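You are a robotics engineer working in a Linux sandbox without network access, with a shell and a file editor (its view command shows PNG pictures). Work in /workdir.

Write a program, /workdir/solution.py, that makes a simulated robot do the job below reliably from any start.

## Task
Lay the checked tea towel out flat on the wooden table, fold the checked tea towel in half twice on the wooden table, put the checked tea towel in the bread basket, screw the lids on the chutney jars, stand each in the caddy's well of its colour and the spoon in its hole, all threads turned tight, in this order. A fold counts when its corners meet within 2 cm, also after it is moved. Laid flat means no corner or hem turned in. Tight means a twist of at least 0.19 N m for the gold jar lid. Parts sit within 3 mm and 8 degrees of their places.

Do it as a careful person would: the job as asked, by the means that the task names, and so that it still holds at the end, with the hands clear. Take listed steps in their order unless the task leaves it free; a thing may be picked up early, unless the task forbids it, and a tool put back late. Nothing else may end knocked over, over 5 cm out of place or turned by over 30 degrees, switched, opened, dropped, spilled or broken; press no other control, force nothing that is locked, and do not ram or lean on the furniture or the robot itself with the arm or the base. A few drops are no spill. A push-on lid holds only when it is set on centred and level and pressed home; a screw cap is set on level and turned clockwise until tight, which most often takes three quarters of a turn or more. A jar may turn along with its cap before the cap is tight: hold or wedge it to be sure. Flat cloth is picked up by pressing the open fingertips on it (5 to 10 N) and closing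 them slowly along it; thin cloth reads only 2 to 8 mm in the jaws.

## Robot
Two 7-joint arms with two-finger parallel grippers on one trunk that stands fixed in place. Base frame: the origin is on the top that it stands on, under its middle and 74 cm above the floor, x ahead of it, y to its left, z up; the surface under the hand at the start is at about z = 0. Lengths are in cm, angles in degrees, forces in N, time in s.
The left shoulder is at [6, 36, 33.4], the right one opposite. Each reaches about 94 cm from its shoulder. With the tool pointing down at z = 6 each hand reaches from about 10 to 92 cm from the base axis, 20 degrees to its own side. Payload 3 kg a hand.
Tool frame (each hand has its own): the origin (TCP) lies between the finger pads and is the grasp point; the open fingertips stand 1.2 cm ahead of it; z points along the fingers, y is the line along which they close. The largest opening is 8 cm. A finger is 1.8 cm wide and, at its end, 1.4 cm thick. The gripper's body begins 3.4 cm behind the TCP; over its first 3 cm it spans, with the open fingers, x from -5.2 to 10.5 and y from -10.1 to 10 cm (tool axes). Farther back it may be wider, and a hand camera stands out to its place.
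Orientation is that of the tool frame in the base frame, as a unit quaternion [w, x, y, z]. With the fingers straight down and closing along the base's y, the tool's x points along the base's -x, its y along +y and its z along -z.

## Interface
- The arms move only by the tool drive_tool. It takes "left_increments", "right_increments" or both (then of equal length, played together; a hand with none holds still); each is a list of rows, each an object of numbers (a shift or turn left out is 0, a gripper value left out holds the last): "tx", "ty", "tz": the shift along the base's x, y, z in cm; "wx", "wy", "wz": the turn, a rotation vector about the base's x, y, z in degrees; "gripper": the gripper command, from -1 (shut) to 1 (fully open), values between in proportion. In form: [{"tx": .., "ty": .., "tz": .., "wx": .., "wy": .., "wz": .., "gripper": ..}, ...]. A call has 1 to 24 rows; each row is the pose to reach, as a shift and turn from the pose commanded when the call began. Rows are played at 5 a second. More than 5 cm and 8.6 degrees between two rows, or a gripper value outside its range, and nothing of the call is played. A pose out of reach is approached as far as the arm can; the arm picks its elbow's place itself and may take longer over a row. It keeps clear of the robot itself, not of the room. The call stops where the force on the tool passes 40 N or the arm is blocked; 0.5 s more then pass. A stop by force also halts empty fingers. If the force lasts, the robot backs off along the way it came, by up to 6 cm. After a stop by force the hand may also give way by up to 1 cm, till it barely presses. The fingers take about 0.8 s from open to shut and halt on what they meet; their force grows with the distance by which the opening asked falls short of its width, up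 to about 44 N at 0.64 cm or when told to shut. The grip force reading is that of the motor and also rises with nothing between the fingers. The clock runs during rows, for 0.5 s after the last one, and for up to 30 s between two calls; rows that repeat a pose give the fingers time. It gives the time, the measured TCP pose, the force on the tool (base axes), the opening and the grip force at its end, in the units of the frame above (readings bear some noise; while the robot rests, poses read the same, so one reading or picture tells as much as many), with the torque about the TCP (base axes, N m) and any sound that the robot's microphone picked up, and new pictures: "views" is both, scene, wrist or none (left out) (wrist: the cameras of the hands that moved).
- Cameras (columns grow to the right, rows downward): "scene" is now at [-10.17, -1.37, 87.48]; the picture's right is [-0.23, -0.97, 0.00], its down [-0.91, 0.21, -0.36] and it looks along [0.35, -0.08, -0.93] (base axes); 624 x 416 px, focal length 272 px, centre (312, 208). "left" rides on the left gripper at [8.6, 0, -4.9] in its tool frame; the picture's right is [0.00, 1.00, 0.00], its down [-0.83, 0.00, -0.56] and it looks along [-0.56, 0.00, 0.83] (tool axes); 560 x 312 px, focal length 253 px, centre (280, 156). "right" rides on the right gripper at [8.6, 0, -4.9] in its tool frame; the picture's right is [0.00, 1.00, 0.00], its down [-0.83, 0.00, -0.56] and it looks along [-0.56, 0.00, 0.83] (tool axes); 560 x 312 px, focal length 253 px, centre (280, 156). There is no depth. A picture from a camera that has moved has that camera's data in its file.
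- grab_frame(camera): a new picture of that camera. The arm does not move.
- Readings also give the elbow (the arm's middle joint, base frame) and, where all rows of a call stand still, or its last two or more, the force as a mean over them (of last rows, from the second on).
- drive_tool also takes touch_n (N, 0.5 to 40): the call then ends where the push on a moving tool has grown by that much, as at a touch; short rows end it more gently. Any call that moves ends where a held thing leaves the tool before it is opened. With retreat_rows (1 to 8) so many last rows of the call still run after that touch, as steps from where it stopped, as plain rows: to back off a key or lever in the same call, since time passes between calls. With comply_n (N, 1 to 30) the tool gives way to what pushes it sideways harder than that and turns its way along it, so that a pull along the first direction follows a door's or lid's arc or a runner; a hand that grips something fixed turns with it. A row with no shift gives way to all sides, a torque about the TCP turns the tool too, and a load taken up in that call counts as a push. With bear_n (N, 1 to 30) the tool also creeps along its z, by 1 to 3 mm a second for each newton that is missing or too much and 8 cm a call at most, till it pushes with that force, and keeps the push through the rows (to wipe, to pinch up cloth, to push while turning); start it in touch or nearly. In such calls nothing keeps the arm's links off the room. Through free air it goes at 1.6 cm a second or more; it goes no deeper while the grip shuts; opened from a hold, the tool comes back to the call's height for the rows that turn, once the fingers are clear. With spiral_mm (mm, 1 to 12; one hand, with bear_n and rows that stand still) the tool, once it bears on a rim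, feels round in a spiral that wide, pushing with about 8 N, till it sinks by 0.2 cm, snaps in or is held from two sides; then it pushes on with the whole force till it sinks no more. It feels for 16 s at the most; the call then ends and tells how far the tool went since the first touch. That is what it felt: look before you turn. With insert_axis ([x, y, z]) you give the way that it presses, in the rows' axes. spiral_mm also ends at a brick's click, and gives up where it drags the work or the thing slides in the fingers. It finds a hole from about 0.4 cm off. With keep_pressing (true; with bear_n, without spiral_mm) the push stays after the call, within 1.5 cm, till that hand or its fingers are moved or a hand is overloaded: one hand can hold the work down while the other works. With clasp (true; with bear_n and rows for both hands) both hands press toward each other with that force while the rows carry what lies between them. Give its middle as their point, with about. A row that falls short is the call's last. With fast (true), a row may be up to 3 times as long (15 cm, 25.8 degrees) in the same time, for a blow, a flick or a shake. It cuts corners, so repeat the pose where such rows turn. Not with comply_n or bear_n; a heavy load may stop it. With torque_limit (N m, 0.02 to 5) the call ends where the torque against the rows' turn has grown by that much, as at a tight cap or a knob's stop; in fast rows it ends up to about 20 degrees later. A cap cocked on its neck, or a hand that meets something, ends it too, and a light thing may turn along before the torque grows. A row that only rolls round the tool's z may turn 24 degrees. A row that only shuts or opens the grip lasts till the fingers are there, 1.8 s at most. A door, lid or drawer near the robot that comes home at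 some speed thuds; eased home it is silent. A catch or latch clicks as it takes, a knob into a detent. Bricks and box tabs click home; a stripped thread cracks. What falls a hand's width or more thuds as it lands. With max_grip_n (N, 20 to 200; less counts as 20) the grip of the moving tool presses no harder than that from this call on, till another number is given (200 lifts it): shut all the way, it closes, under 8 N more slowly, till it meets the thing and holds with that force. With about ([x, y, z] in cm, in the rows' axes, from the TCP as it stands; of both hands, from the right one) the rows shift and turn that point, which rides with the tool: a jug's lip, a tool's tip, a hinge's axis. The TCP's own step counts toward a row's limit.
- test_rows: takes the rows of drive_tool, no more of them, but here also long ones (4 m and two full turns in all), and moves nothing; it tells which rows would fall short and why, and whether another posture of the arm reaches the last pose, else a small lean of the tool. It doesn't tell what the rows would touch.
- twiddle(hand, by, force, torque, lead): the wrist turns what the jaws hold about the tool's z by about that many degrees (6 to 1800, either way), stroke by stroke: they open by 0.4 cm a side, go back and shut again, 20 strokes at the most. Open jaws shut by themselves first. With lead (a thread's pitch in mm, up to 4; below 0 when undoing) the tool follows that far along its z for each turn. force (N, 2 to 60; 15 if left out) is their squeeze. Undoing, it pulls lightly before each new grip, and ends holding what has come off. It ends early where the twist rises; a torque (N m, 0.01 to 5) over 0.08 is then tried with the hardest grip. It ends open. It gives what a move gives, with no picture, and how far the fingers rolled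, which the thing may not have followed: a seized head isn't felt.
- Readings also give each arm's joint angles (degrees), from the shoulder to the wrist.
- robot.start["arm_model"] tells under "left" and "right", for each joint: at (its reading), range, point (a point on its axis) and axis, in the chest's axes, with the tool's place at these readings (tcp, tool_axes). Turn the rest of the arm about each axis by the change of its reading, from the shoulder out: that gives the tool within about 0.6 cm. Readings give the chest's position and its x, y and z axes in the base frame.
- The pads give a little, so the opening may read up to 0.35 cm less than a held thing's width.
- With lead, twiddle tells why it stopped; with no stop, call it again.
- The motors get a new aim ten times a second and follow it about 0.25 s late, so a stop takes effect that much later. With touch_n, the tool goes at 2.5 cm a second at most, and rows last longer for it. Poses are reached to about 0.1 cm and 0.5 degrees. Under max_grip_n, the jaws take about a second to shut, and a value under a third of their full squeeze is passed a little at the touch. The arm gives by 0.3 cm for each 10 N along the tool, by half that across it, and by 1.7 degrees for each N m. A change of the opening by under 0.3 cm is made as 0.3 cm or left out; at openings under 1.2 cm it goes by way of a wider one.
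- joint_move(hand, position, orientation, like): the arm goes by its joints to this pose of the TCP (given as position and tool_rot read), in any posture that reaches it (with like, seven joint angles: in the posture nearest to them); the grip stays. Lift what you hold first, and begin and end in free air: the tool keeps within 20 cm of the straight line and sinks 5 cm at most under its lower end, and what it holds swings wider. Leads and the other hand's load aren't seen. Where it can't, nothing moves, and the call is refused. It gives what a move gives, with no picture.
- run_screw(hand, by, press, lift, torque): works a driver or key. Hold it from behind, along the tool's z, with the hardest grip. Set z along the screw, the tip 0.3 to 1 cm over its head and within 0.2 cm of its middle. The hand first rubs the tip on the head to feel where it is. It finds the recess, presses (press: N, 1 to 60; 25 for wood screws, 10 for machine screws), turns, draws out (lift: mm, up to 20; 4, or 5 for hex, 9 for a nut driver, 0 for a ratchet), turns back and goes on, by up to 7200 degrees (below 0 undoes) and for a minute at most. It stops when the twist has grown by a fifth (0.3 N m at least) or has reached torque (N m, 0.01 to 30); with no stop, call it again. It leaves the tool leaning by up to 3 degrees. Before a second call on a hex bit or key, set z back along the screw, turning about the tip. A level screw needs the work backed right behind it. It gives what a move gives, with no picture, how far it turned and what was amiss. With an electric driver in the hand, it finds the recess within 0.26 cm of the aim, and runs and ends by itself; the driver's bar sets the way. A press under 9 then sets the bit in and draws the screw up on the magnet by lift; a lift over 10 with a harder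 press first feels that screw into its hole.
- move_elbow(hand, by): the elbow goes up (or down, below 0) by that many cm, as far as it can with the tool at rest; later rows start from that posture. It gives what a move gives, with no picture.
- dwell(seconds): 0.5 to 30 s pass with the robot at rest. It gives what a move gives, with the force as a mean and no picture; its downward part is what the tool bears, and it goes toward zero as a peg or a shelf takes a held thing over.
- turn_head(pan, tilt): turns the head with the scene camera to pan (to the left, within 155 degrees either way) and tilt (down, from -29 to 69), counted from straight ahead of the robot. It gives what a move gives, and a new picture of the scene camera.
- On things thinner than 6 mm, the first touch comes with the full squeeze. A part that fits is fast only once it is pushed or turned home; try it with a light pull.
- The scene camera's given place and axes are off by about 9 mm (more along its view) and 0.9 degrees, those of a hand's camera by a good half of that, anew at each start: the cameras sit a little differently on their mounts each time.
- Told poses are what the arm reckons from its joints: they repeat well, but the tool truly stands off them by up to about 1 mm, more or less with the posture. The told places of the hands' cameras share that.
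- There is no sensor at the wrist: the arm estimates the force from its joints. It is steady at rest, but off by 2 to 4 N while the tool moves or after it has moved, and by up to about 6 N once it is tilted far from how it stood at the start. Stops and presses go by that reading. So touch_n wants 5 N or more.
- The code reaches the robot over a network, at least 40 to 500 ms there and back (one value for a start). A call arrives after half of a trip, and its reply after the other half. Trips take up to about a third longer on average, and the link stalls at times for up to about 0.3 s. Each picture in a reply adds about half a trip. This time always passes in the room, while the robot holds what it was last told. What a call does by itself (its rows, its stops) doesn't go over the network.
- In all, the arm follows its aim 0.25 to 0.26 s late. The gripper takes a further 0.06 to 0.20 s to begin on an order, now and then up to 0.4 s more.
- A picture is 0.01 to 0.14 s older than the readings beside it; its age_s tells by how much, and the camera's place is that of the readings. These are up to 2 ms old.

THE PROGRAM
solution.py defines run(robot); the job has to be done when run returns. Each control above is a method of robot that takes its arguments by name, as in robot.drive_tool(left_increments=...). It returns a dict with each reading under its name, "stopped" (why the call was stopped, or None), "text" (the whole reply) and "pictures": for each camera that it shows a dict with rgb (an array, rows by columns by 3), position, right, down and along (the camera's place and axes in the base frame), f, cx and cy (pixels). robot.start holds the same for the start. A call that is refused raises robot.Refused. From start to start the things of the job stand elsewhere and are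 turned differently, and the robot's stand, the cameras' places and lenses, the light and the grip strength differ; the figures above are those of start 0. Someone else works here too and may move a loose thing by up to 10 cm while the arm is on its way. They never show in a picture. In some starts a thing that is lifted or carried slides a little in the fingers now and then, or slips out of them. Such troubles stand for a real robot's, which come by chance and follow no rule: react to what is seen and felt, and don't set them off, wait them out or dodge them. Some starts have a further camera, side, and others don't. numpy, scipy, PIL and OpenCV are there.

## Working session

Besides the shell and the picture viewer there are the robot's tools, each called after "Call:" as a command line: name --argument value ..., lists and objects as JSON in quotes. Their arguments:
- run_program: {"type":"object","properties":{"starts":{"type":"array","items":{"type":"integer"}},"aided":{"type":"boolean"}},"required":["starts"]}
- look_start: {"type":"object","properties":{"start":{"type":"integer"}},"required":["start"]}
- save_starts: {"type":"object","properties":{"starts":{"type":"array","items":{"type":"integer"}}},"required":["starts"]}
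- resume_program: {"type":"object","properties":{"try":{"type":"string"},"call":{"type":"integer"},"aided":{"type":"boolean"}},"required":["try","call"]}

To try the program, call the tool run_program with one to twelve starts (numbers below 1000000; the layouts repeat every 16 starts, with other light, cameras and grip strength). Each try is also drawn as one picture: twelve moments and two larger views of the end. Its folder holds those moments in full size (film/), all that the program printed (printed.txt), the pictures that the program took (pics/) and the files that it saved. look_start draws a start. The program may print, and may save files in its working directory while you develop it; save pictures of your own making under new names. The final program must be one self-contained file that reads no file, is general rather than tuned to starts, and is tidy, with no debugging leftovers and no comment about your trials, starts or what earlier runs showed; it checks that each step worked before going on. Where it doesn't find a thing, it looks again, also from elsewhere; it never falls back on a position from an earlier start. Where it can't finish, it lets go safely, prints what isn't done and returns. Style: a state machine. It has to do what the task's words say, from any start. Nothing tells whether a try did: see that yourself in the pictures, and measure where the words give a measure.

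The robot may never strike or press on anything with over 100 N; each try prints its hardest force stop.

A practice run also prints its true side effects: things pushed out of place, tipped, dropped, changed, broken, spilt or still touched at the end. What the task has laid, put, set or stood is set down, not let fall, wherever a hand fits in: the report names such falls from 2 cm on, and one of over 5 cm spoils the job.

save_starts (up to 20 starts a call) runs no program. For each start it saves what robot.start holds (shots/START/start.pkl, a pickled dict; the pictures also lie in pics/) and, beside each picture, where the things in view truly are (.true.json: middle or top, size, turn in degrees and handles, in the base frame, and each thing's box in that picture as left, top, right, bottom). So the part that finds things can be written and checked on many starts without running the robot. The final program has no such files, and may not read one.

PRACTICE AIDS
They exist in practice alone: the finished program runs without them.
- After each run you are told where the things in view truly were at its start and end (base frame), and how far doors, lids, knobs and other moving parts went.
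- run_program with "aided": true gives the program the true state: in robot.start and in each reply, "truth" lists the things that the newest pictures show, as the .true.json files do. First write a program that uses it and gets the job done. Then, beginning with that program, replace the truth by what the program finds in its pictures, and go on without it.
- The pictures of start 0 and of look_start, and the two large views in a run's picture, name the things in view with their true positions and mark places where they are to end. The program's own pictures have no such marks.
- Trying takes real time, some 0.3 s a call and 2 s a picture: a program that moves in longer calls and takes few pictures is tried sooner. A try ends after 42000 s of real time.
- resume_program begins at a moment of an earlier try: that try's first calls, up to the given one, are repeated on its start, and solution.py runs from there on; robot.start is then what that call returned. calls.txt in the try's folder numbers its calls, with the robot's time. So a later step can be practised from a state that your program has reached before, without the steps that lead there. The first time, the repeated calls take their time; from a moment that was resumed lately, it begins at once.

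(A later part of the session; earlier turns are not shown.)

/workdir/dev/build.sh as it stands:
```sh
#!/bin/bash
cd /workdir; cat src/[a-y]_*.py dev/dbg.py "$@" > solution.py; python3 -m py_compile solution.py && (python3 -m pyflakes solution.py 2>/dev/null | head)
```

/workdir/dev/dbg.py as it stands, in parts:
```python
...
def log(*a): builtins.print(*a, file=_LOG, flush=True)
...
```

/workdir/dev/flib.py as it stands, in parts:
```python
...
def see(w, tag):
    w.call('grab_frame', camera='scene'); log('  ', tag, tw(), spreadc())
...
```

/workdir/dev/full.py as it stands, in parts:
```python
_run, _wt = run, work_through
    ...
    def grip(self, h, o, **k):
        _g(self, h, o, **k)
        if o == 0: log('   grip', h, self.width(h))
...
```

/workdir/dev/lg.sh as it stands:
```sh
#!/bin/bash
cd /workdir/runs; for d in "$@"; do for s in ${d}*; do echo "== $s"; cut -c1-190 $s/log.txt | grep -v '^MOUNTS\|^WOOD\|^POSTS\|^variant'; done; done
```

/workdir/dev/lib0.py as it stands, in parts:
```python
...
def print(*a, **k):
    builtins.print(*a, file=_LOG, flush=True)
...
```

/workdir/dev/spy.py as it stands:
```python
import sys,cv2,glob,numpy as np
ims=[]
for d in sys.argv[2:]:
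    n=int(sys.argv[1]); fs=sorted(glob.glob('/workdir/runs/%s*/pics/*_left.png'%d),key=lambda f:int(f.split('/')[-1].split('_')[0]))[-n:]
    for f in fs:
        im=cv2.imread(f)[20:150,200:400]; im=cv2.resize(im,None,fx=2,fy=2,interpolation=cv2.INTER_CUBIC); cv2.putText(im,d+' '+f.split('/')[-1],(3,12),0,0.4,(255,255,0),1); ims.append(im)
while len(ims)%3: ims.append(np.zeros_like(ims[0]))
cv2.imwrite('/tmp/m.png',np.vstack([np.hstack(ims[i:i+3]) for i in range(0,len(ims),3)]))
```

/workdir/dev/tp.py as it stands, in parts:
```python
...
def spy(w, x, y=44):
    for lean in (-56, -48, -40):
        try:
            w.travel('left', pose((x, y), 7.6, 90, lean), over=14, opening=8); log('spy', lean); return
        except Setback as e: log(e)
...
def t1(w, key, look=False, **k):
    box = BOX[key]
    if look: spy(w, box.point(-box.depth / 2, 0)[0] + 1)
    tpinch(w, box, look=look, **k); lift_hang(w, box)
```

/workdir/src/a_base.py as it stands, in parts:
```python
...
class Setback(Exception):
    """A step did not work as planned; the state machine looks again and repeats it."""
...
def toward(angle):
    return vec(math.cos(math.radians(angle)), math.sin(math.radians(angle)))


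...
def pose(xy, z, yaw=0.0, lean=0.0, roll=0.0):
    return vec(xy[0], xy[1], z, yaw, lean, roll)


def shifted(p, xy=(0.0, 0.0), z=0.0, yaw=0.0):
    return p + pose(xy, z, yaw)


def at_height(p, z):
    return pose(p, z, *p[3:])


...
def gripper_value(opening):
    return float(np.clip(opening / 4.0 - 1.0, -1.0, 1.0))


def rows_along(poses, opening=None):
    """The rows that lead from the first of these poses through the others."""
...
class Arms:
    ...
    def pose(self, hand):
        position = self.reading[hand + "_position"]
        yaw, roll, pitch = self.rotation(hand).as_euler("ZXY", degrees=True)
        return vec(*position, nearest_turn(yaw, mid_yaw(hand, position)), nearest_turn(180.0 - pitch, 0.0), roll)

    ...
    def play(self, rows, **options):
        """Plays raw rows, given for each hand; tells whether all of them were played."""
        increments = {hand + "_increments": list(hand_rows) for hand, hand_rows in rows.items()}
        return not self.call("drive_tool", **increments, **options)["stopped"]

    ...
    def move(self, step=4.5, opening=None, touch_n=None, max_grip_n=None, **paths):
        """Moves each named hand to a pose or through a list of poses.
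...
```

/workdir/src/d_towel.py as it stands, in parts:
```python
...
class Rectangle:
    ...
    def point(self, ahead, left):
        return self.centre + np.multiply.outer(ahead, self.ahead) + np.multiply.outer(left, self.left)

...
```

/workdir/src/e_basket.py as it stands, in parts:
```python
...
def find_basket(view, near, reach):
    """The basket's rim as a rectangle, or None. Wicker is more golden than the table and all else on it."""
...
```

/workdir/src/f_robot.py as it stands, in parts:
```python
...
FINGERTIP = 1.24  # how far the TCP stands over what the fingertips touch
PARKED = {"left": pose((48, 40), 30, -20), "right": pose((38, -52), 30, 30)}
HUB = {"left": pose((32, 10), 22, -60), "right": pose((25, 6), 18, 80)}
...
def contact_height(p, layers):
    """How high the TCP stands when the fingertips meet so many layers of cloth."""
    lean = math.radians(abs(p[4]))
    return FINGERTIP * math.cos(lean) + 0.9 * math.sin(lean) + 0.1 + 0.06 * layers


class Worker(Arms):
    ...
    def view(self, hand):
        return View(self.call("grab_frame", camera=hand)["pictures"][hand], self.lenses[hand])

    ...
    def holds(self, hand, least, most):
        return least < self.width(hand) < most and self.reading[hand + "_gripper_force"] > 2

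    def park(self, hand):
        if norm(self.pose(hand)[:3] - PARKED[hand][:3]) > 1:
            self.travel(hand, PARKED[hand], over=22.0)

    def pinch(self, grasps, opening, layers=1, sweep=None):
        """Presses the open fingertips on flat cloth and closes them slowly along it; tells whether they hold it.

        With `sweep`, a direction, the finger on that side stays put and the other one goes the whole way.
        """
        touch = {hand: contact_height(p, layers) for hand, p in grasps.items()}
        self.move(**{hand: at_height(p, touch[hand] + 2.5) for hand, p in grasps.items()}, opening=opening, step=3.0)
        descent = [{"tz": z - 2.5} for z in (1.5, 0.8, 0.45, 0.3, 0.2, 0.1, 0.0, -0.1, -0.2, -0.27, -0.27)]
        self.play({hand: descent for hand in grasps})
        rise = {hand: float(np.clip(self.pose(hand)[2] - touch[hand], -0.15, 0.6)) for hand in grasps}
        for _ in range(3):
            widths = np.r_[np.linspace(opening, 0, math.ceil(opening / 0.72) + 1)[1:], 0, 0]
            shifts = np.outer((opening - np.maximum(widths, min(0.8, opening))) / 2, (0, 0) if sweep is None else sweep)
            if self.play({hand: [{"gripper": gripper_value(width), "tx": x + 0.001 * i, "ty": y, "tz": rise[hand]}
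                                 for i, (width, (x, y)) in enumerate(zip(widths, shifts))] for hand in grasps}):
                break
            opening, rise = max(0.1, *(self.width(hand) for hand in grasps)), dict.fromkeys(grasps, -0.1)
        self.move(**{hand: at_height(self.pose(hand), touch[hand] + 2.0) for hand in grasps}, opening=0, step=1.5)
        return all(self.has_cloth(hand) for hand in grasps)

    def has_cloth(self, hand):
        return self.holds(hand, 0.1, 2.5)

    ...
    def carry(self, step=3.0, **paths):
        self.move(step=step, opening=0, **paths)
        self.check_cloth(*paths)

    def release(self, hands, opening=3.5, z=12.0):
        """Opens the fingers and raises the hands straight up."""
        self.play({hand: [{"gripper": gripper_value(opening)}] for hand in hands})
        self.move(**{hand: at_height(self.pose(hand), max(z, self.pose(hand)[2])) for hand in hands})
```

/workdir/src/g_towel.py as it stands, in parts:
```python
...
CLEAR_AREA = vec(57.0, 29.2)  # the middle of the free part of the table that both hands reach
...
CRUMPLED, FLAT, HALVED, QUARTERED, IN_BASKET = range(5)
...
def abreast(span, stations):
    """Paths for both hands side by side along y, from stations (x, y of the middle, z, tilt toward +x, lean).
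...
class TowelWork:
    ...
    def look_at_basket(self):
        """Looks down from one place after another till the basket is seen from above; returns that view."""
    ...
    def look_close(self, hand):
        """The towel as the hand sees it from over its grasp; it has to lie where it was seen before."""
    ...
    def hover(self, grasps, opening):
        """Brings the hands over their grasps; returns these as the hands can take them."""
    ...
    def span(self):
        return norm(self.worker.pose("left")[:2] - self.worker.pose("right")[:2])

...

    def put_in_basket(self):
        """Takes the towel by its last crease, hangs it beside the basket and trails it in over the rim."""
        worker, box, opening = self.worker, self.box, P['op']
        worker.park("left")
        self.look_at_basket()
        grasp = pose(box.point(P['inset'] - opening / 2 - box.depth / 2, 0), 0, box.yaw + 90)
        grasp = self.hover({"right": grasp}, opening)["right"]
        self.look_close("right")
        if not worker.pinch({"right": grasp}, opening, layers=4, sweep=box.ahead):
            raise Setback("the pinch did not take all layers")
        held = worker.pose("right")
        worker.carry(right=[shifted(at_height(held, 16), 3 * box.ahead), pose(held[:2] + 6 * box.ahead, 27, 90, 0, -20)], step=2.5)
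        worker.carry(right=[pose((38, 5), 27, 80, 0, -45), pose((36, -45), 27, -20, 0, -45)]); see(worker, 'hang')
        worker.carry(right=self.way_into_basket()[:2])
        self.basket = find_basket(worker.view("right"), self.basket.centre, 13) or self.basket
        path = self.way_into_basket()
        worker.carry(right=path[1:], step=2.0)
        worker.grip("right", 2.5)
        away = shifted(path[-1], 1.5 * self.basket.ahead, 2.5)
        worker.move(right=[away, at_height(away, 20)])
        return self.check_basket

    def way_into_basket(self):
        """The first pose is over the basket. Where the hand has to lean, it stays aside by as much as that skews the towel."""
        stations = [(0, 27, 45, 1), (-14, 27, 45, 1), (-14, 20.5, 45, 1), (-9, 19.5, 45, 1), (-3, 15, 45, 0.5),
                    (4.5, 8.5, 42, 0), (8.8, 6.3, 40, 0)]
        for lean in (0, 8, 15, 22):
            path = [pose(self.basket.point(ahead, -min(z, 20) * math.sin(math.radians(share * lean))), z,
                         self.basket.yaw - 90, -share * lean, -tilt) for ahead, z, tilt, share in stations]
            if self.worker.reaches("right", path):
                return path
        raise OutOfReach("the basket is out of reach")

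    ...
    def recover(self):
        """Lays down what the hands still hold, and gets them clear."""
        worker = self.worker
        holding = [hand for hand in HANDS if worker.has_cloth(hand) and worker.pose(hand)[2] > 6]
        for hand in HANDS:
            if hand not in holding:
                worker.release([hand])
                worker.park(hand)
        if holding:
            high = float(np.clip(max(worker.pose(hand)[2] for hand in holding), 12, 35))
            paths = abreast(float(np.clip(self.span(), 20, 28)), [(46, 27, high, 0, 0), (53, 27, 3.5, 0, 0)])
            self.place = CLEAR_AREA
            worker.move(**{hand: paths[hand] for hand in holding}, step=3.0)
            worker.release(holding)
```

View /tmp/m.png

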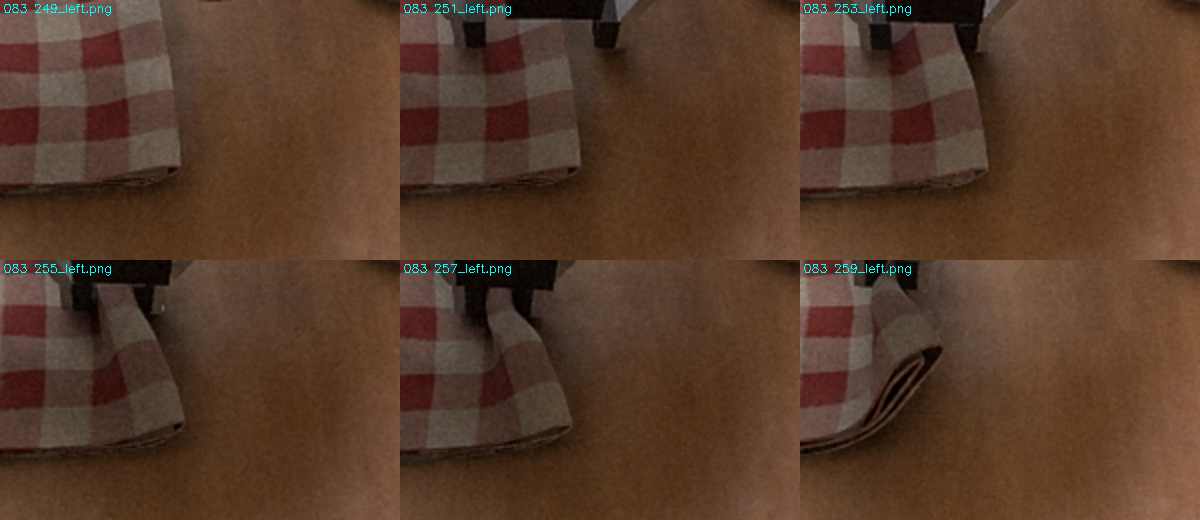

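```bash
cd /workdir; cat > dev/resume.txt <<'E'
079_start4 3 1 201 t1(w,'081',look=True,thick=0.3,op=4,inset=2.2)
079_start4 3 1 201 t1(w,'081',thick=0.3,op=4.5,inset=2.9)
079_start4 3 1 201 t1(w,'081',thick=0.0,op=4,inset=2.2)
E
echo 0 > dev/variant.txt
```

```text
(no output)
```

Call:
resume_program --try "081_start4" --call 201 --aided true

```text
start 4: the program ran to its end; ended at 439 s after 17 calls; force stops 0; side effects: naan towel is still touched; picture: runs/084_start4/film.png
truly, at the start (base frame, cm): checked tea towel middle [22.6, -24.2, 1.8], its own corners [[19.6, -16.6, 0.1], [14.1, -22.2, 2.0], [29.0, -35.4, 0.3], [36.9, -20.6, 0.1]], 31% lying open; wooden table top [36.9, -26.2, 0.0], turned -90.0 degrees; bread basket top [20.5, -56.4, 0.5], turned -84.0 degrees; wooden caddy middle [23.6, 2.9, 1.2], turned -89.0 degrees; cilantro chutney jar middle [30.8, 17.1, 3.0], turned -97.0 degrees; tomato chutney jar middle [23.0, 18.1, 3.0], turned -97.0 degrees; chutney spoon middle [18.8, 15.4, 6.3], turned -97.0 degrees; gold jar lid middle [15.3, 19.1, 1.1], turned -97.0 degrees; gold jar lid middle [7.6, 20.1, 1.1], turned -97.0 degrees; leaflet middle [64.7, -18.5, 13.3], turned -90.0 degrees; bread basket middle [20.5, -56.4, 2.0], turned -84.0 degrees
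truly, at the end (base frame, cm): checked tea towel middle [54.9, 25.1, 15.0], its own corners [[55.7, 29.9, 5.0], [56.7, 30.7, 5.1], [55.1, 32.4, 5.8], [54.5, 31.1, 4.8]], 7% lying open; bread basket top [20.5, -56.4, 0.5], turned -84.0 degrees; wooden caddy middle [23.6, 2.9, 1.2], turned -89.0 degrees; cilantro chutney jar middle [30.8, 17.1, 3.0], turned -97.0 degrees; tomato chutney jar middle [23.0, 18.1, 3.0], turned -97.0 degrees; chutney spoon middle [18.8, 15.4, 6.3], turned -97.0 degrees; gold jar lid middle [15.3, 19.1, 1.1], turned -97.0 degrees; gold jar lid middle [7.6, 20.1, 1.1], turned -97.0 degrees; narrow dish middle [19.2, 18.6, 1.3], turned -97.0 degrees
```

Call:
resume_program --try "081_start4" --call 201 --aided true

```text
start 4: the program ran to its end; ended at 428 s after 7 calls; force stops 0; side effects: naan towel is still touched; picture: runs/085_start4/film.png
truly, at the start (base frame, cm): checked tea towel middle [22.6, -24.2, 1.8], its own corners [[19.6, -16.6, 0.1], [14.1, -22.2, 2.0], [29.0, -35.4, 0.3], [36.9, -20.6, 0.1]], 31% lying open; wooden table top [36.9, -26.2, 0.0], turned -90.0 degrees; bread basket top [20.5, -56.4, 0.5], turned -84.0 degrees; wooden caddy middle [23.6, 2.9, 1.2], turned -89.0 degrees; cilantro chutney jar middle [30.8, 17.1, 3.0], turned -97.0 degrees; tomato chutney jar middle [23.0, 18.1, 3.0], turned -97.0 degrees; chutney spoon middle [18.8, 15.4, 6.3], turned -97.0 degrees; gold jar lid middle [15.3, 19.1, 1.1], turned -97.0 degrees; gold jar lid middle [7.6, 20.1, 1.1], turned -97.0 degrees; leaflet middle [64.7, -18.5, 13.3], turned -90.0 degrees; bread basket middle [20.5, -56.4, 2.0], turned -84.0 degrees
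truly, at the end (base frame, cm): checked tea towel middle [55.7, 25.3, 15.1], its own corners [[56.5, 30.4, 5.2], [57.4, 30.9, 5.2], [55.7, 32.9, 6.0], [55.3, 31.7, 5.0]], 7% lying open; bread basket top [20.5, -56.4, 0.5], turned -84.0 degrees; wooden caddy middle [23.6, 2.9, 1.2], turned -89.0 degrees; cilantro chutney jar middle [30.8, 17.1, 3.0], turned -97.0 degrees; tomato chutney jar middle [23.0, 18.1, 3.0], turned -97.0 degrees; chutney spoon middle [18.8, 15.4, 6.3], turned -97.0 degrees; gold jar lid middle [15.3, 19.1, 1.1], turned -97.0 degrees; gold jar lid middle [7.6, 20.1, 1.1], turned -97.0 degrees; narrow dish middle [19.2, 18.6, 1.3], turned -97.0 degrees
```

Call:
resume_program --try "081_start4" --call 201 --aided true

```text
start 4: the program ran to its end; ended at 433 s after 7 calls; force stops 0; side effects: naan towel is still touched; picture: runs/086_start4/film.png
truly, at the start (base frame, cm): checked tea towel middle [22.6, -24.2, 1.8], its own corners [[19.6, -16.6, 0.1], [14.1, -22.2, 2.0], [29.0, -35.4, 0.3], [36.9, -20.6, 0.1]], 31% lying open; wooden table top [36.9, -26.2, 0.0], turned -90.0 degrees; bread basket top [20.5, -56.4, 0.5], turned -84.0 degrees; wooden caddy middle [23.6, 2.9, 1.2], turned -89.0 degrees; cilantro chutney jar middle [30.8, 17.1, 3.0], turned -97.0 degrees; tomato chutney jar middle [23.0, 18.1, 3.0], turned -97.0 degrees; chutney spoon middle [18.8, 15.4, 6.3], turned -97.0 degrees; gold jar lid middle [15.3, 19.1, 1.1], turned -97.0 degrees; gold jar lid middle [7.6, 20.1, 1.1], turned -97.0 degrees; leaflet middle [64.7, -18.5, 13.3], turned -90.0 degrees; bread basket middle [20.5, -56.4, 2.0], turned -84.0 degrees
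truly, at the end (base frame, cm): checked tea towel middle [55.0, 25.3, 13.6], its own corners [[56.3, 31.1, 3.7], [57.0, 31.0, 4.2], [53.5, 32.3, 4.2], [55.0, 32.0, 3.6]], 7% lying open; bread basket top [20.5, -56.4, 0.5], turned -84.0 degrees; wooden caddy middle [23.6, 2.9, 1.2], turned -89.0 degrees; cilantro chutney jar middle [30.8, 17.1, 3.0], turned -97.0 degrees; tomato chutney jar middle [23.0, 18.1, 3.0], turned -97.0 degrees; chutney spoon middle [18.8, 15.4, 6.3], turned -97.0 degrees; gold jar lid middle [15.3, 19.1, 1.1], turned -97.0 degrees; gold jar lid middle [7.6, 20.1, 1.1], turned -97.0 degrees; narrow dish middle [19.2, 18.6, 1.3], turned -97.0 degrees
```

```bash
cd /workdir; dev/lg.sh 084 085 086; python3 dev/spy.py 6 084
```

```text
== 084_start4
['079_start4', '3', '1', '201', "t1(w,'081',look=True,thick=0.3,op=4,inset=2.2)"]
spy -56
  F [1.4 0.7 5.6] [44.93 24.2   1.46 94.78  0.19 -3.25] z0 1.48
  F [0.2 1.4 9.1] 1.43 2.53
  F [-4.  -2.1 11.6] 1.44 1.55
  F [-4.  -1.1 14.8] 1.44 0.42
  HANG w0.35 len [20.08 20.08 19.28 19.98] y [5.16 5.76 7.36 6.26] x [-1.52 -0.42 -2.42 -3.22]
end call 218
== 085_start4
['079_start4', '3', '1', '201', "t1(w,'081',thick=0.3,op=4.5,inset=2.9)"]
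  F [-0.6  0.4  5. ] [45.41 24.21  1.44 94.62 -0.13 -3.24] z0 1.48
  F [-1.9  1.2  8.1] 1.45 0.43
  HANG w0.35 len [19.83 19.93 19.13 19.83] y [5.48 5.78 7.68 6.58] x [-1.8 -0.8 -2.9 -3.4]
end call 208
== 086_start4
['079_start4', '3', '1', '201', "t1(w,'081',thick=0.0,op=4,inset=2.2)"]
  F [-0.6  1.2  7.2] [44.9  24.21  1.6  94.78 -0.16  0.01] z0 1.59
  F [-4.9  2.3 16.4] 1.92 0.71
  HANG w0.22 len [21.46 21.06 20.86 21.36] y [5.76 5.66 7.16 6.86] x [ 0.6  1.3 -1.1 -0.6]
end call 208
```

View /tmp/m.png

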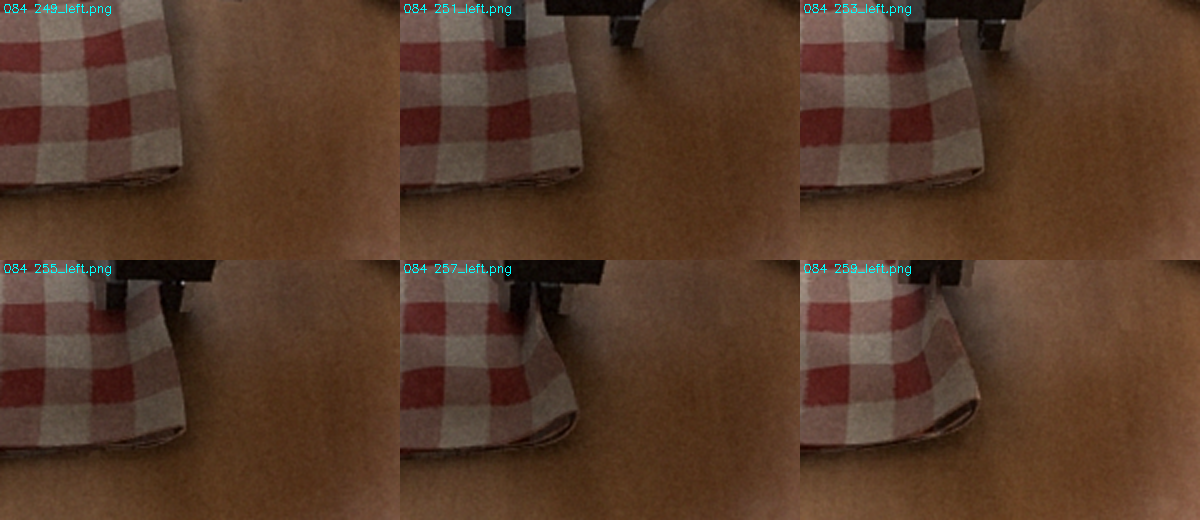

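```bash
cd /workdir
python3 - <<'E'
import re
p='/workdir/src/f_robot.py'; s=open(p).read()
old=s[s.index('    def pinch(self'):s.index('    def has_cloth')]
new='''    def pinch(self, grasps, opening, layers=1):
        """Presses the open fingertips on flat cloth and closes them slowly along it; tells whether they hold it."""
        touch = {hand: contact_height(p, layers) for hand, p in grasps.items()}
        self.press_down({hand: at_height(p, touch[hand]) for hand, p in grasps.items()}, opening)
        rise = {hand: float(np.clip(self.pose(hand)[2] - touch[hand], -0.15, 0.6)) for hand in grasps}
        for _ in range(3):
            widths = np.r_[np.linspace(opening, 0, math.ceil(opening / 0.72) + 1)[1:], 0, 0]
            if self.play({hand: [{"gripper": gripper_value(width), "tx": 0.001 * i, "tz": rise[hand]}
                                 for i, width in enumerate(widths)] for hand in grasps}):
                break
            opening, rise = max(0.1, *(self.width(hand) for hand in grasps)), dict.fromkeys(grasps, -0.1)
        self.move(**{hand: at_height(self.pose(hand), touch[hand] + 2.0) for hand in grasps}, opening=0, step=1.5)
        return all(self.has_cloth(hand) for hand in grasps)

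    def press_down(self, touching, opening):
        """Eases the open fingertips down to a little below these poses, where they bear with about 7 N."""
        self.move(**{hand: shifted(p, z=2.5) for hand, p in touching.items()}, opening=opening, step=3.0)
        descent = [{"tz": z - 2.5} for z in (1.5, 0.8, 0.45, 0.3, 0.2, 0.1, 0.0, -0.1, -0.2, -0.27, -0.27)]
        self.play(dict.fromkeys(touching, descent))

    def pinch_stack(self, hand, pin, yaw, opening):
        """Turns the folded edge of a stack up into the jaws.

        One finger pins the stack at `pin`; the other, to the left of `yaw`, scrapes along the table toward it.
        """
        def at(width):
            roll = math.atan2(STACK, max(width, 1.5) + 1.4)
            return pose(pin + max(width, 0.8) / 2 * toward(yaw + 90),
                        FINGERTIP + STACK + 0.05 - width / 2 * math.sin(roll), yaw, 0, -math.degrees(roll))

        self.press_down({hand: at(opening)}, opening)
        widths = np.r_[np.linspace(opening, 0, 9)[1:], 0, 0]
        rows = rows_along([at_height(at(opening), self.pose(hand)[2])] + [shifted(at(w), z=-0.27) for w in widths])
        self.play({hand: [dict(row, gripper=gripper_value(w), tx=row["tx"] + 0.001 * i)
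                          for i, (row, w) in enumerate(zip(rows, widths))]})
        self.move(**{hand: pose(self.pose(hand), 3.5, yaw)}, opening=0, step=1.5)

'''
s=s.replace(old,new)
s=s.replace('PARKED = {','STACK = 0.3  # how thick the towel is under a finger once it is folded twice\nPARKED = {')
open(p,'w').write(s)

p='/workdir/src/g_towel.py'; s=open(p).read()
old=s[s.index('    def put_in_basket'):s.index('    def way_into_basket')]
new='''    def put_in_basket(self):
        """Takes the towel by its last crease, hangs it beside the basket and trails it in over the rim."""
        worker, box, opening = self.worker, self.box, 4.4
        worker.park("left")
        self.look_at_basket()
        pin = box.point(2.55 - box.depth / 2, 0)
        yaw = self.hover({"right": pose(pin - opening / 2 * box.ahead, 0, box.yaw + 90)}, opening)["right"][3]
        self.look_close("right")
        worker.pinch_stack("right", pin, yaw, opening); log('   stack w', worker.width('right'))
        if not worker.holds("right", 0.27, 1.5):
            raise Setback("the pinch did not take all layers")
        worker.carry(right=[pose(pin + 2 * box.ahead, 12, yaw), pose(pin + 7 * box.ahead, 25, 90)], step=2.5); see(worker, 'hang')
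        outlook = pose(self.basket.point(17, 5), 30, self.basket.yaw - 90, 0, -35)
        worker.carry(right=[pose((42, 8), 27, 85), pose((37, -10), 27, 50, 0, -20), pose((36, -42), 27, -20, 0, -35), outlook])
        self.basket = find_basket(worker.view("right"), self.basket.centre, 13) or self.basket
        path = self.way_into_basket()
        worker.carry(right=path[:2]); see(worker, 'hang')
        worker.carry(right=path[2:], step=2.0)
        worker.grip("right", 2.5)
        away = shifted(path[-1], 1.5 * self.basket.ahead, 2.5)
        worker.move(right=[away, at_height(away, 20)])
        return self.check_basket

'''
s=s.replace(old,new)
s=s.replace("(4.5, 8.5, 42, 0), (8.8, 6.3, 40, 0)]","(4.5, 8.5, 42, 0), (9.6, 6.0, 40, 0)]")
open(p,'w').write(s)
E
sed -i 's/^P = dict(.*/P = dict(low=2.0, lift=5.5, dz=0.3)/' dev/flib.py
dev/build.sh dev/clib.py dev/flib.py src/z_main.py dev/full.py dev/r5.py
cat > dev/resume.txt <<'E'
079_start4 3 1 193 _wt(T,T.survey,T.survey,3)
079_start4 3 1 186 _wt(T,T.survey,T.survey,3)
E
echo 0 > dev/variant.txt
```

```text
(no output)
```

Call:
resume_program --try "081_start4" --call 193 --aided true

```text
start 4: the program ran to its end; ended at 459 s after 32 calls; force stops 0; side effects: none; picture: runs/087_start4/film.png
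truly, at the start (base frame, cm): checked tea towel middle [22.6, -24.2, 1.8], its own corners [[19.6, -16.6, 0.1], [14.1, -22.2, 2.0], [29.0, -35.4, 0.3], [36.9, -20.6, 0.1]], 31% lying open; wooden table top [36.9, -26.2, 0.0], turned -90.0 degrees; bread basket top [20.5, -56.4, 0.5], turned -84.0 degrees; wooden caddy middle [23.6, 2.9, 1.2], turned -89.0 degrees; cilantro chutney jar middle [30.8, 17.1, 3.0], turned -97.0 degrees; tomato chutney jar middle [23.0, 18.1, 3.0], turned -97.0 degrees; chutney spoon middle [18.8, 15.4, 6.3], turned -97.0 degrees; gold jar lid middle [15.3, 19.1, 1.1], turned -97.0 degrees; gold jar lid middle [7.6, 20.1, 1.1], turned -97.0 degrees; leaflet middle [64.7, -18.5, 13.3], turned -90.0 degrees; bread basket middle [20.5, -56.4, 2.0], turned -84.0 degrees
truly, at the end (base frame, cm): checked tea towel middle [21.6, -56.5, 1.4], its own corners [[13.7, -65.4, 1.1], [12.8, -64.1, 1.1], [14.0, -65.4, 0.7], [13.1, -64.5, 0.6]], 24% lying open; wooden table top [36.9, -26.2, 0.0], turned -90.0 degrees; bread basket top [20.5, -56.4, 0.5], turned -84.0 degrees; wooden caddy middle [23.6, 2.9, 1.2], turned -89.0 degrees; cilantro chutney jar middle [30.8, 17.1, 3.0], turned -97.0 degrees; tomato chutney jar middle [23.0, 18.1, 3.0], turned -97.0 degrees; chutney spoon middle [18.8, 15.4, 6.3], turned -97.0 degrees; gold jar lid middle [15.3, 19.1, 1.1], turned -97.0 degrees; gold jar lid middle [7.6, 20.1, 1.1], turned -97.0 degrees; bread basket middle [20.5, -56.4, 2.0], turned -84.0 degrees
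```

Call:
resume_program --try "079_start4" --call 186 --aided true

```text
start 4: the program ran to its end; ended at 445 s after 32 calls; force stops 0; side effects: none; picture: runs/088_start4/film.png
truly, at the start (base frame, cm): checked tea towel middle [22.6, -24.2, 1.8], its own corners [[19.6, -16.6, 0.1], [14.1, -22.2, 2.0], [29.0, -35.4, 0.3], [36.9, -20.6, 0.1]], 31% lying open; wooden table top [36.9, -26.2, 0.0], turned -90.0 degrees; bread basket top [20.5, -56.4, 0.5], turned -84.0 degrees; wooden caddy middle [23.6, 2.9, 1.2], turned -89.0 degrees; cilantro chutney jar middle [30.8, 17.1, 3.0], turned -97.0 degrees; tomato chutney jar middle [23.0, 18.1, 3.0], turned -97.0 degrees; chutney spoon middle [18.8, 15.4, 6.3], turned -97.0 degrees; gold jar lid middle [15.3, 19.1, 1.1], turned -97.0 degrees; gold jar lid middle [7.6, 20.1, 1.1], turned -97.0 degrees; leaflet middle [64.7, -18.5, 13.3], turned -90.0 degrees; bread basket middle [20.5, -56.4, 2.0], turned -84.0 degrees
truly, at the end (base frame, cm): checked tea towel middle [21.6, -56.8, 1.1], its own corners [[13.7, -66.1, 1.1], [13.0, -65.0, 1.1], [14.0, -65.3, 0.6], [13.5, -65.8, 0.7]], 26% lying open; wooden table top [36.9, -26.2, 0.0], turned -90.0 degrees; bread basket top [20.5, -56.4, 0.5], turned -84.0 degrees; wooden caddy middle [23.6, 2.9, 1.2], turned -89.0 degrees; cilantro chutney jar middle [30.8, 17.1, 3.0], turned -97.0 degrees; tomato chutney jar middle [23.0, 18.1, 3.0], turned -97.0 degrees; chutney spoon middle [18.8, 15.4, 6.3], turned -97.0 degrees; gold jar lid middle [15.3, 19.1, 1.1], turned -97.0 degrees; gold jar lid middle [7.6, 20.1, 1.1], turned -97.0 degrees; bread basket middle [20.5, -56.4, 2.0], turned -84.0 degrees
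```

```bash
cd /workdir; dev/lg.sh 087 088
```

```text
== 087_start4
['079_start4', '3', '1', '193', '_wt(T,T.survey,T.survey,3)']
survey  402.0 call 193
   look l True [54.85 24.96] 20.2x16.1 y4.5 s0.44 e0.70 (44.0,32.4|0.89) (45.7,16.0|0.87) (64.2,33.8|0.80) 
         open 0.26 top 2.9 [[64.4,33.0,0.7],[64.1,33.4,0.9],[63.3,33.8,0.3],[64.5,33.3,0.1]] SPREAD 1.42
put_in_basket  404.2 call 196
   basket (array([ 20.25, -56.5 ]), 7) ([20.5, -56.4], 6.0)
   stack w 0.35
   hang open 0.08 top 25.3 [[52.6,30.2,5.1],[53.8,30.6,5.0],[50.2,32.2,5.9],[50.9,31.0,5.0]] SPREAD 4.04
   basket (array([ 20.  , -56.25]), 7) ([20.5, -56.4], 6.0)
   hang open 0.08 top 27.7 [[6.1,-66.4,6.8],[5.7,-65.4,7.2],[8.6,-65.5,6.5],[7.8,-65.5,6.4]] SPREAD 2.98
check_basket  451.4 call 221
   basket (array([ 20.25, -56.5 ]), 6) ([20.5, -56.4], 6.0)
   BASKET [ 20.25 -56.5 ] 6 open 0.24 top 3.6 [[13.7,-65.4,1.1],[12.8,-64.1,1.1],[14.0,-65.4,0.7],[13.1,-64.5,0.6]] SPREAD 1.81
end call 225
== 088_start4
['079_start4', '3', '1', '186', '_wt(T,T.survey,T.survey,3)']
survey  387.4 call 186
   look l True [55.99 24.78] 20.2x16.1 y2.4 s0.83 e0.74 (45.4,32.5|0.90) (46.5,16.1|0.88) (65.8,33.3|0.77) 
         open 0.25 top 2.8 [[66.0,32.3,0.5],[65.4,33.1,0.9],[64.1,33.2,0.3],[65.4,32.8,0.1]] SPREAD 2.11
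put_in_basket  389.6 call 189
   basket (array([ 20.5, -56.5]), 7) ([20.5, -56.4], 6.0)
   stack w 0.41
   hang open 0.07 top 25.2 [[52.9,31.2,5.3],[55.8,31.6,5.2],[51.4,32.6,6.3],[51.4,32.0,5.6]] SPREAD 4.64
   basket (array([ 19.75, -56.25]), 6) ([20.5, -56.4], 6.0)
   hang open 0.08 top 27.5 [[6.5,-66.2,6.9],[6.0,-65.5,7.3],[8.2,-65.8,6.7],[8.0,-65.6,6.4]] SPREAD 2.30
check_basket  437.2 call 214
   basket (array([ 20.25, -56.5 ]), 7) ([20.5, -56.4], 6.0)
   BASKET [ 20.25 -56.5 ] 7 open 0.26 top 4.2 [[13.7,-66.1,1.1],[13.0,-65.0,1.1],[14.0,-65.3,0.6],[13.5,-65.8,0.7]] SPREAD 1.30
end call 218
```

```bash
cd /workdir
python3 - <<'E'
p='/workdir/src/g_towel.py'; s=open(p).read()
old=s[s.index('        if holding:\n'):]
new='''        if holding == ["right"] and self.stage == QUARTERED:
            here = worker.pose("right")
            way = [pose((36, -42), 27, -20), pose((37, -10), 27, 50), pose((42, 8), 27, 85), pose((66, 24), 22, 90)]
            worker.move(right=[at_height(here, max(here[2], 24))] + [p for p in way if p[1] > min(here[1], 23)], step=3.0)
            worker.move(right=[pose((66, 24), 18.5, 90), pose((58, 24), 15, 90), pose((48, 24), 3.5, 90)], step=2.0)
        elif holding:
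            high = float(np.clip(max(worker.pose(hand)[2] for hand in holding), 12, 35))
            paths = abreast(float(np.clip(self.span(), 20, 28)), [(46, 27, high, 0, 0), (53, 27, 3.5, 0, 0)])
            worker.move(**{hand: paths[hand] for hand in holding}, step=3.0)
        if holding:
            self.place = CLEAR_AREA
            worker.release(holding)
'''
s=s.replace(old,new); open(p,'w').write(s)
E
dev/build.sh dev/clib.py dev/flib.py src/z_main.py dev/full.py
```

```text
(no output)
```

Call:
run_program --starts '[2,3,6,8]' --aided true

```text
start 2: the program crashed; ended at 110 s after 83 calls; force stops 0; side effects: naan towel is still touched; picture: runs/089_start2/film.png
truly, at the start (base frame, cm): checked tea towel middle [22.6, -24.2, 1.8], its own corners [[19.6, -16.6, 0.1], [14.1, -22.2, 2.0], [29.0, -35.4, 0.3], [36.9, -20.6, 0.1]], 31% lying open; wooden table top [36.9, -26.2, 0.0], turned -90.0 degrees; bread basket top [21.6, -57.0, 0.5], turned -86.0 degrees; wooden caddy middle [20.5, 4.9, 1.2], turned -80.0 degrees; cilantro chutney jar middle [31.1, 20.7, 3.0], turned -82.0 degrees; tomato chutney jar middle [23.4, 19.6, 3.0], turned -82.0 degrees; chutney spoon middle [19.9, 15.9, 6.3], turned -82.0 degrees; gold jar lid middle [15.6, 18.5, 1.1], turned -82.0 degrees; gold jar lid middle [7.9, 17.4, 1.1], turned -82.0 degrees; leaflet middle [62.4, -21.5, 13.3], turned -91.0 degrees; bread basket middle [21.6, -57.0, 2.0], turned -86.0 degrees
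truly, at the end (base frame, cm): checked tea towel middle [47.0, 30.4, 24.4], its own corners [[47.1, 24.9, 8.9], [47.6, 7.0, 26.5], [46.5, 35.3, 9.1], [47.6, 56.0, 31.4]], 18% lying open; wooden table top [36.9, -26.2, 0.0], turned -90.0 degrees; bread basket top [21.6, -57.0, 0.5], turned -86.0 degrees; wooden caddy middle [20.5, 4.9, 1.2], turned -80.0 degrees; cilantro chutney jar middle [31.1, 20.7, 3.0], turned -82.0 degrees; tomato chutney jar middle [23.4, 19.6, 3.0], turned -82.0 degrees; chutney spoon middle [19.9, 15.9, 6.3], turned -82.0 degrees; gold jar lid middle [15.6, 18.5, 1.1], turned -82.0 degrees; gold jar lid middle [7.9, 17.4, 1.1], turned -82.0 degrees; leaflet middle [62.4, -21.5, 13.3], turned -91.0 degrees; narrow dish middle [19.5, 19.1, 1.3], turned -82.0 degrees
Traceback (most recent call last):
  File "solution.py", line 1895, in run
    try: _run(robot)
         ~~~~^^^^^^^
  File "solution.py", line 1855, in run
    if not work_through(work, state, state, patience):
           ~~~~~~~~~~~~^^^^^^^^^^^^^^^^^^^^^^^^^^^^^^
  File "solution.py", line 1892, in work_through
    return _wt(work, state, *a)
  File "solution.py", line 1834, in work_through
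    state = state()
  File "solution.py", line 1869, in g
    try: r = f(self, *a, **k)
             ~^^^^^^^^^^^^^^^
  File "solution.py", line 1089, in stretch_diagonal
    span = self.tauten(45)
  File "solution.py", line 1718, in taut
    r = _t(self, l); log('   taut %.1f' % r, w.force('left')); return r
                                             ^^^^^^^
AttributeError: 'NoneType' object has no attribute 'force'

start 3: the program crashed; ended at 122 s after 83 calls; force stops 0; side effects: naan towel is still touched; picture: runs/089_start3/film.png
truly, at the start (base frame, cm): checked tea towel middle [22.6, -24.2, 1.8], its own corners [[19.6, -16.6, 0.1], [14.1, -22.2, 2.0], [29.0, -35.4, 0.3], [36.9, -20.6, 0.1]], 31% lying open; wooden table top [36.9, -26.2, 0.0], turned -90.0 degrees; wooden caddy middle [20.5, 2.7, 1.2], turned -87.0 degrees; cilantro chutney jar middle [31.0, 18.0, 3.0], turned -86.0 degrees; tomato chutney jar middle [23.2, 17.5, 3.0], turned -86.0 degrees; chutney spoon middle [19.5, 14.1, 6.3], turned -86.0 degrees; gold jar lid middle [15.4, 17.0, 1.1], turned -86.0 degrees; gold jar lid middle [7.7, 16.5, 1.1], turned -86.0 degrees; leaflet middle [65.6, -25.3, 13.3], turned -88.0 degrees; bread basket middle [21.6, -57.3, 2.0], turned -91.0 degrees
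truly, at the end (base frame, cm): checked tea towel middle [46.6, 30.5, 24.2], its own corners [[46.9, 25.1, 8.9], [46.9, 5.4, 32.0], [45.4, 35.6, 8.6], [47.6, 56.0, 31.4]], 16% lying open; wooden table top [36.9, -26.2, 0.0], turned -90.0 degrees; wooden caddy middle [20.5, 2.7, 1.2], turned -87.0 degrees; cilantro chutney jar middle [31.0, 18.0, 3.0], turned -86.0 degrees; tomato chutney jar middle [23.2, 17.5, 3.0], turned -86.0 degrees; chutney spoon middle [19.5, 14.1, 6.3], turned -86.0 degrees; gold jar lid middle [15.4, 17.0, 1.1], turned -86.0 degrees; gold jar lid middle [7.7, 16.5, 1.1], turned -86.0 degrees; narrow dish middle [19.3, 17.3, 1.3], turned -86.0 degrees; leaflet middle [65.6, -25.3, 13.3], turned -88.0 degrees
Traceback (most recent call last):
  File "solution.py", line 1895, in run
    try: _run(robot)
         ~~~~^^^^^^^
  File "solution.py", line 1855, in run
    if not work_through(work, state, state, patience):
           ~~~~~~~~~~~~^^^^^^^^^^^^^^^^^^^^^^^^^^^^^^
  File "solution.py", line 1892, in work_through
    return _wt(work, state, *a)
  File "solution.py", line 1834, in work_through
    state = state()
  File "solution.py", line 1869, in g
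    try: r = f(self, *a, **k)
             ~^^^^^^^^^^^^^^^
  File "solution.py", line 1089, in stretch_diagonal
    span = self.tauten(45)
  File "solution.py", line 1718, in taut
    r = _t(self, l); log('   taut %.1f' % r, w.force('left')); return r
                                             ^^^^^^^
AttributeError: 'NoneType' object has no attribute 'force'

start 6: the program crashed; ended at 141 s after 100 calls; force stops 0; side effects: naan towel is still touched; picture: runs/089_start6/film.png
truly, at the start (base frame, cm): checked tea towel middle [22.6, -24.2, 1.8], its own corners [[19.6, -16.6, 0.1], [14.1, -22.2, 2.0], [29.0, -35.4, 0.3], [36.9, -20.6, 0.1]], 31% lying open; wooden table top [36.9, -26.2, 0.0], turned -90.0 degrees; bread basket top [22.2, -57.5, 0.5], turned -87.0 degrees; wooden caddy middle [20.6, 4.2, 1.2], turned -80.0 degrees; cilantro chutney jar middle [31.3, 18.7, 3.0], turned -92.0 degrees; tomato chutney jar middle [23.5, 18.9, 3.0], turned -92.0 degrees; chutney spoon middle [19.5, 15.8, 6.3], turned -92.0 degrees; gold jar lid middle [15.7, 19.1, 1.1], turned -92.0 degrees; gold jar lid middle [7.9, 19.3, 1.1], turned -92.0 degrees; leaflet middle [63.0, -21.8, 13.3], turned -87.0 degrees; bread basket middle [22.2, -57.5, 2.0], turned -87.0 degrees
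truly, at the end (base frame, cm): checked tea towel middle [46.7, 30.6, 24.1], its own corners [[46.1, 25.1, 8.7], [48.0, 5.4, 28.0], [46.2, 36.0, 8.3], [47.5, 56.0, 31.5]], 18% lying open; wooden table top [36.9, -26.2, 0.0], turned -90.0 degrees; bread basket top [22.2, -57.5, 0.5], turned -87.0 degrees; wooden caddy middle [20.6, 4.2, 1.2], turned -80.0 degrees; cilantro chutney jar middle [31.3, 18.7, 3.0], turned -92.0 degrees; tomato chutney jar middle [23.5, 18.9, 3.0], turned -92.0 degrees; chutney spoon middle [19.5, 15.8, 6.3], turned -92.0 degrees; gold jar lid middle [15.7, 19.1, 1.1], turned -92.0 degrees; gold jar lid middle [7.9, 19.3, 1.1], turned -92.0 degrees; leaflet middle [63.0, -21.8, 13.3], turned -87.0 degrees; narrow dish middle [19.6, 19.0, 1.3], turned -92.0 degrees
hang_from_corner: the left hand cannot reach [34.0, -22.4, 13.0, -147.3, 0.0, 0.0]
Traceback (most recent call last):
  File "solution.py", line 1895, in run
    try: _run(robot)
         ~~~~^^^^^^^
  File "solution.py", line 1855, in run
    if not work_through(work, state, state, patience):
           ~~~~~~~~~~~~^^^^^^^^^^^^^^^^^^^^^^^^^^^^^^
  File "solution.py", line 1892, in work_through
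    return _wt(work, state, *a)
  File "solution.py", line 1834, in work_through
    state = state()
  File "solution.py", line 1869, in g
    try: r = f(self, *a, **k)
             ~^^^^^^^^^^^^^^^
  File "solution.py", line 1089, in stretch_diagonal
    span = self.tauten(45)
  File "solution.py", line 1718, in taut
    r = _t(self, l); log('   taut %.1f' % r, w.force('left')); return r
                                             ^^^^^^^
AttributeError: 'NoneType' object has no attribute 'force'

start 8: the program crashed; ended at 122 s after 83 calls; force stops 0; side effects: naan towel is still touched; picture: runs/089_start8/film.png
truly, at the start (base frame, cm): checked tea towel middle [22.6, -24.2, 1.8], its own corners [[19.6, -16.6, 0.1], [14.1, -22.2, 2.0], [29.0, -35.4, 0.3], [36.9, -20.6, 0.1]], 31% lying open; wooden table top [36.9, -26.2, 0.0], turned -90.0 degrees; bread basket top [20.0, -59.3, 0.5], turned -90.0 degrees; wooden caddy middle [23.3, 1.8, 1.2], turned -78.0 degrees; cilantro chutney jar middle [31.3, 21.7, 3.0], turned -84.0 degrees; tomato chutney jar middle [23.5, 20.9, 3.0], turned -84.0 degrees; chutney spoon middle [19.9, 17.3, 6.3], turned -84.0 degrees; gold jar lid middle [15.7, 20.1, 1.1], turned -84.0 degrees; gold jar lid middle [8.0, 19.3, 1.1], turned -84.0 degrees; leaflet middle [65.6, -23.4, 13.3], turned -94.0 degrees; bread basket middle [20.0, -59.3, 2.0], turned -90.0 degrees
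truly, at the end (base frame, cm): checked tea towel middle [46.8, 30.7, 24.2], its own corners [[46.6, 25.1, 8.8], [48.8, 8.5, 27.1], [45.9, 36.0, 8.8], [47.5, 56.1, 31.5]], 18% lying open; wooden table top [36.9, -26.2, 0.0], turned -90.0 degrees; bread basket top [20.0, -59.3, 0.5], turned -90.0 degrees; wooden caddy middle [23.3, 1.8, 1.2], turned -78.0 degrees; cilantro chutney jar middle [31.3, 21.7, 3.0], turned -84.0 degrees; tomato chutney jar middle [23.5, 20.9, 3.0], turned -84.0 degrees; chutney spoon middle [19.9, 17.3, 6.3], turned -84.0 degrees; gold jar lid middle [15.7, 20.1, 1.1], turned -84.0 degrees; gold jar lid middle [8.0, 19.3, 1.1], turned -84.0 degrees; leaflet middle [65.6, -23.4, 13.3], turned -94.0 degrees; narrow dish middle [19.6, 20.5, 1.3], turned -84.0 degrees
Traceback (most recent call last):
  File "solution.py", line 1895, in run
    try: _run(robot)
         ~~~~^^^^^^^
  File "solution.py", line 1855, in run
    if not work_through(work, state, state, patience):
           ~~~~~~~~~~~~^^^^^^^^^^^^^^^^^^^^^^^^^^^^^^
  File "solution.py", line 1892, in work_through
    return _wt(work, state, *a)
  File "solution.py", line 1834, in work_through
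    state = state()
  File "solution.py", line 1869, in g
    try: r = f(self, *a, **k)
             ~^^^^^^^^^^^^^^^
  File "solution.py", line 1089, in stretch_diagonal
    span = self.tauten(45)
  File "solution.py", line 1718, in taut
    r = _t(self, l); log('   taut %.1f' % r, w.force('left')); return r
                                             ^^^^^^^
AttributeError: 'NoneType' object has no attribute 'force'
```

```bash
cd /workdir; sed -i "s/w.force('left')); return r/self.worker.force('left')); return r/" dev/clib.py
python3 - <<'E'
p='/workdir/dev/full.py'; s=open(p).read()
s=s.replace("    try: _run(robot)\n","    import traceback, sys; sys.stdout = _LOG\n    try: _run(robot)\n    except Exception: log(traceback.format_exc()); builtins.print('CRASH', file=sys.__stdout__)\n")
open(p,'w').write(s)
E
dev/lg.sh 089_start6 089_start2; python3 dev/v6.py 4 089_start2 089_start3 089_start6 089_start8
```

```text
== 089_start6
survey  55.9 call 50
   look l False [ 24.38 -26.53] 23.3x18.5 y-24.5 s6.23 e0.20 (37.2,-20.4|0.87) (27.8,-40.3|0.80) 
         open 0.31 top 6.3 [[19.6,-16.6,0.1],[14.1,-22.2,2.0],[29.0,-35.4,0.3],[36.9,-20.6,0.1]] 
hang_from_corner  60.1 call 59
SETBACK the left hand cannot reach [34.0, -22.4, 13.0, -147.3, 0.0, 0.0]
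recover  64.0 call 61
survey  72.6 call 67
   look l False [ 24.22 -26.33] 23.9x18.4 y-25.2 s6.74 e0.13 (37.2,-20.3|0.87) (27.8,-40.3|0.82) 
         open 0.31 top 6.3 [[19.6,-16.6,0.1],[14.1,-22.2,2.0],[29.0,-35.4,0.3],[36.9,-20.6,0.1]] 
hang_from_corner  78.0 call 76
   pinch l [  34.08  -22.52 -147.22] w0.21
stretch_diagonal  112.3 call 87
   look r False [48.6  25.35] 25.6x17.5 y-41.2 s6.85 e0.37 (54.2,9.2|0.89) (38.7,38.5|0.87) (37.5,23.2|0.63) 
         open 0.45 top 14.4 [[47.9,22.3,0.1],[54.3,9.4,0.1],[38.8,38.1,0.3],[54.5,54.1,14.4]] 
   pinch r [ 53.38  13.11 101.1 ] w0.21
end call 100 250
== 089_start2
survey  51.3 call 50
   look l False [ 24.17 -26.41] 23.3x18.5 y-24.8 s6.07 e0.17 (37.1,-20.3|0.88) (27.6,-40.1|0.81) 
         open 0.31 top 6.3 [[19.6,-16.6,0.1],[14.1,-22.2,2.0],[29.0,-35.4,0.3],[36.9,-20.6,0.1]] 
hang_from_corner  54.7 call 59
   pinch l [  34.01  -22.52 -146.94] w0.20
stretch_diagonal  83.1 call 70
   look r False [49.55 24.32] 24.0x17.7 y-41.2 s6.02 e0.43 (54.2,9.1|0.89) (40.1,37.4|0.73) (37.7,23.0|0.65) 
         open 0.45 top 14.5 [[48.1,21.8,0.1],[54.0,9.4,0.5],[39.8,37.1,0.4],[54.5,54.0,14.5]] 
   pinch r [ 53.23  12.96 105.3 ] w0.20
end call 83 221
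```

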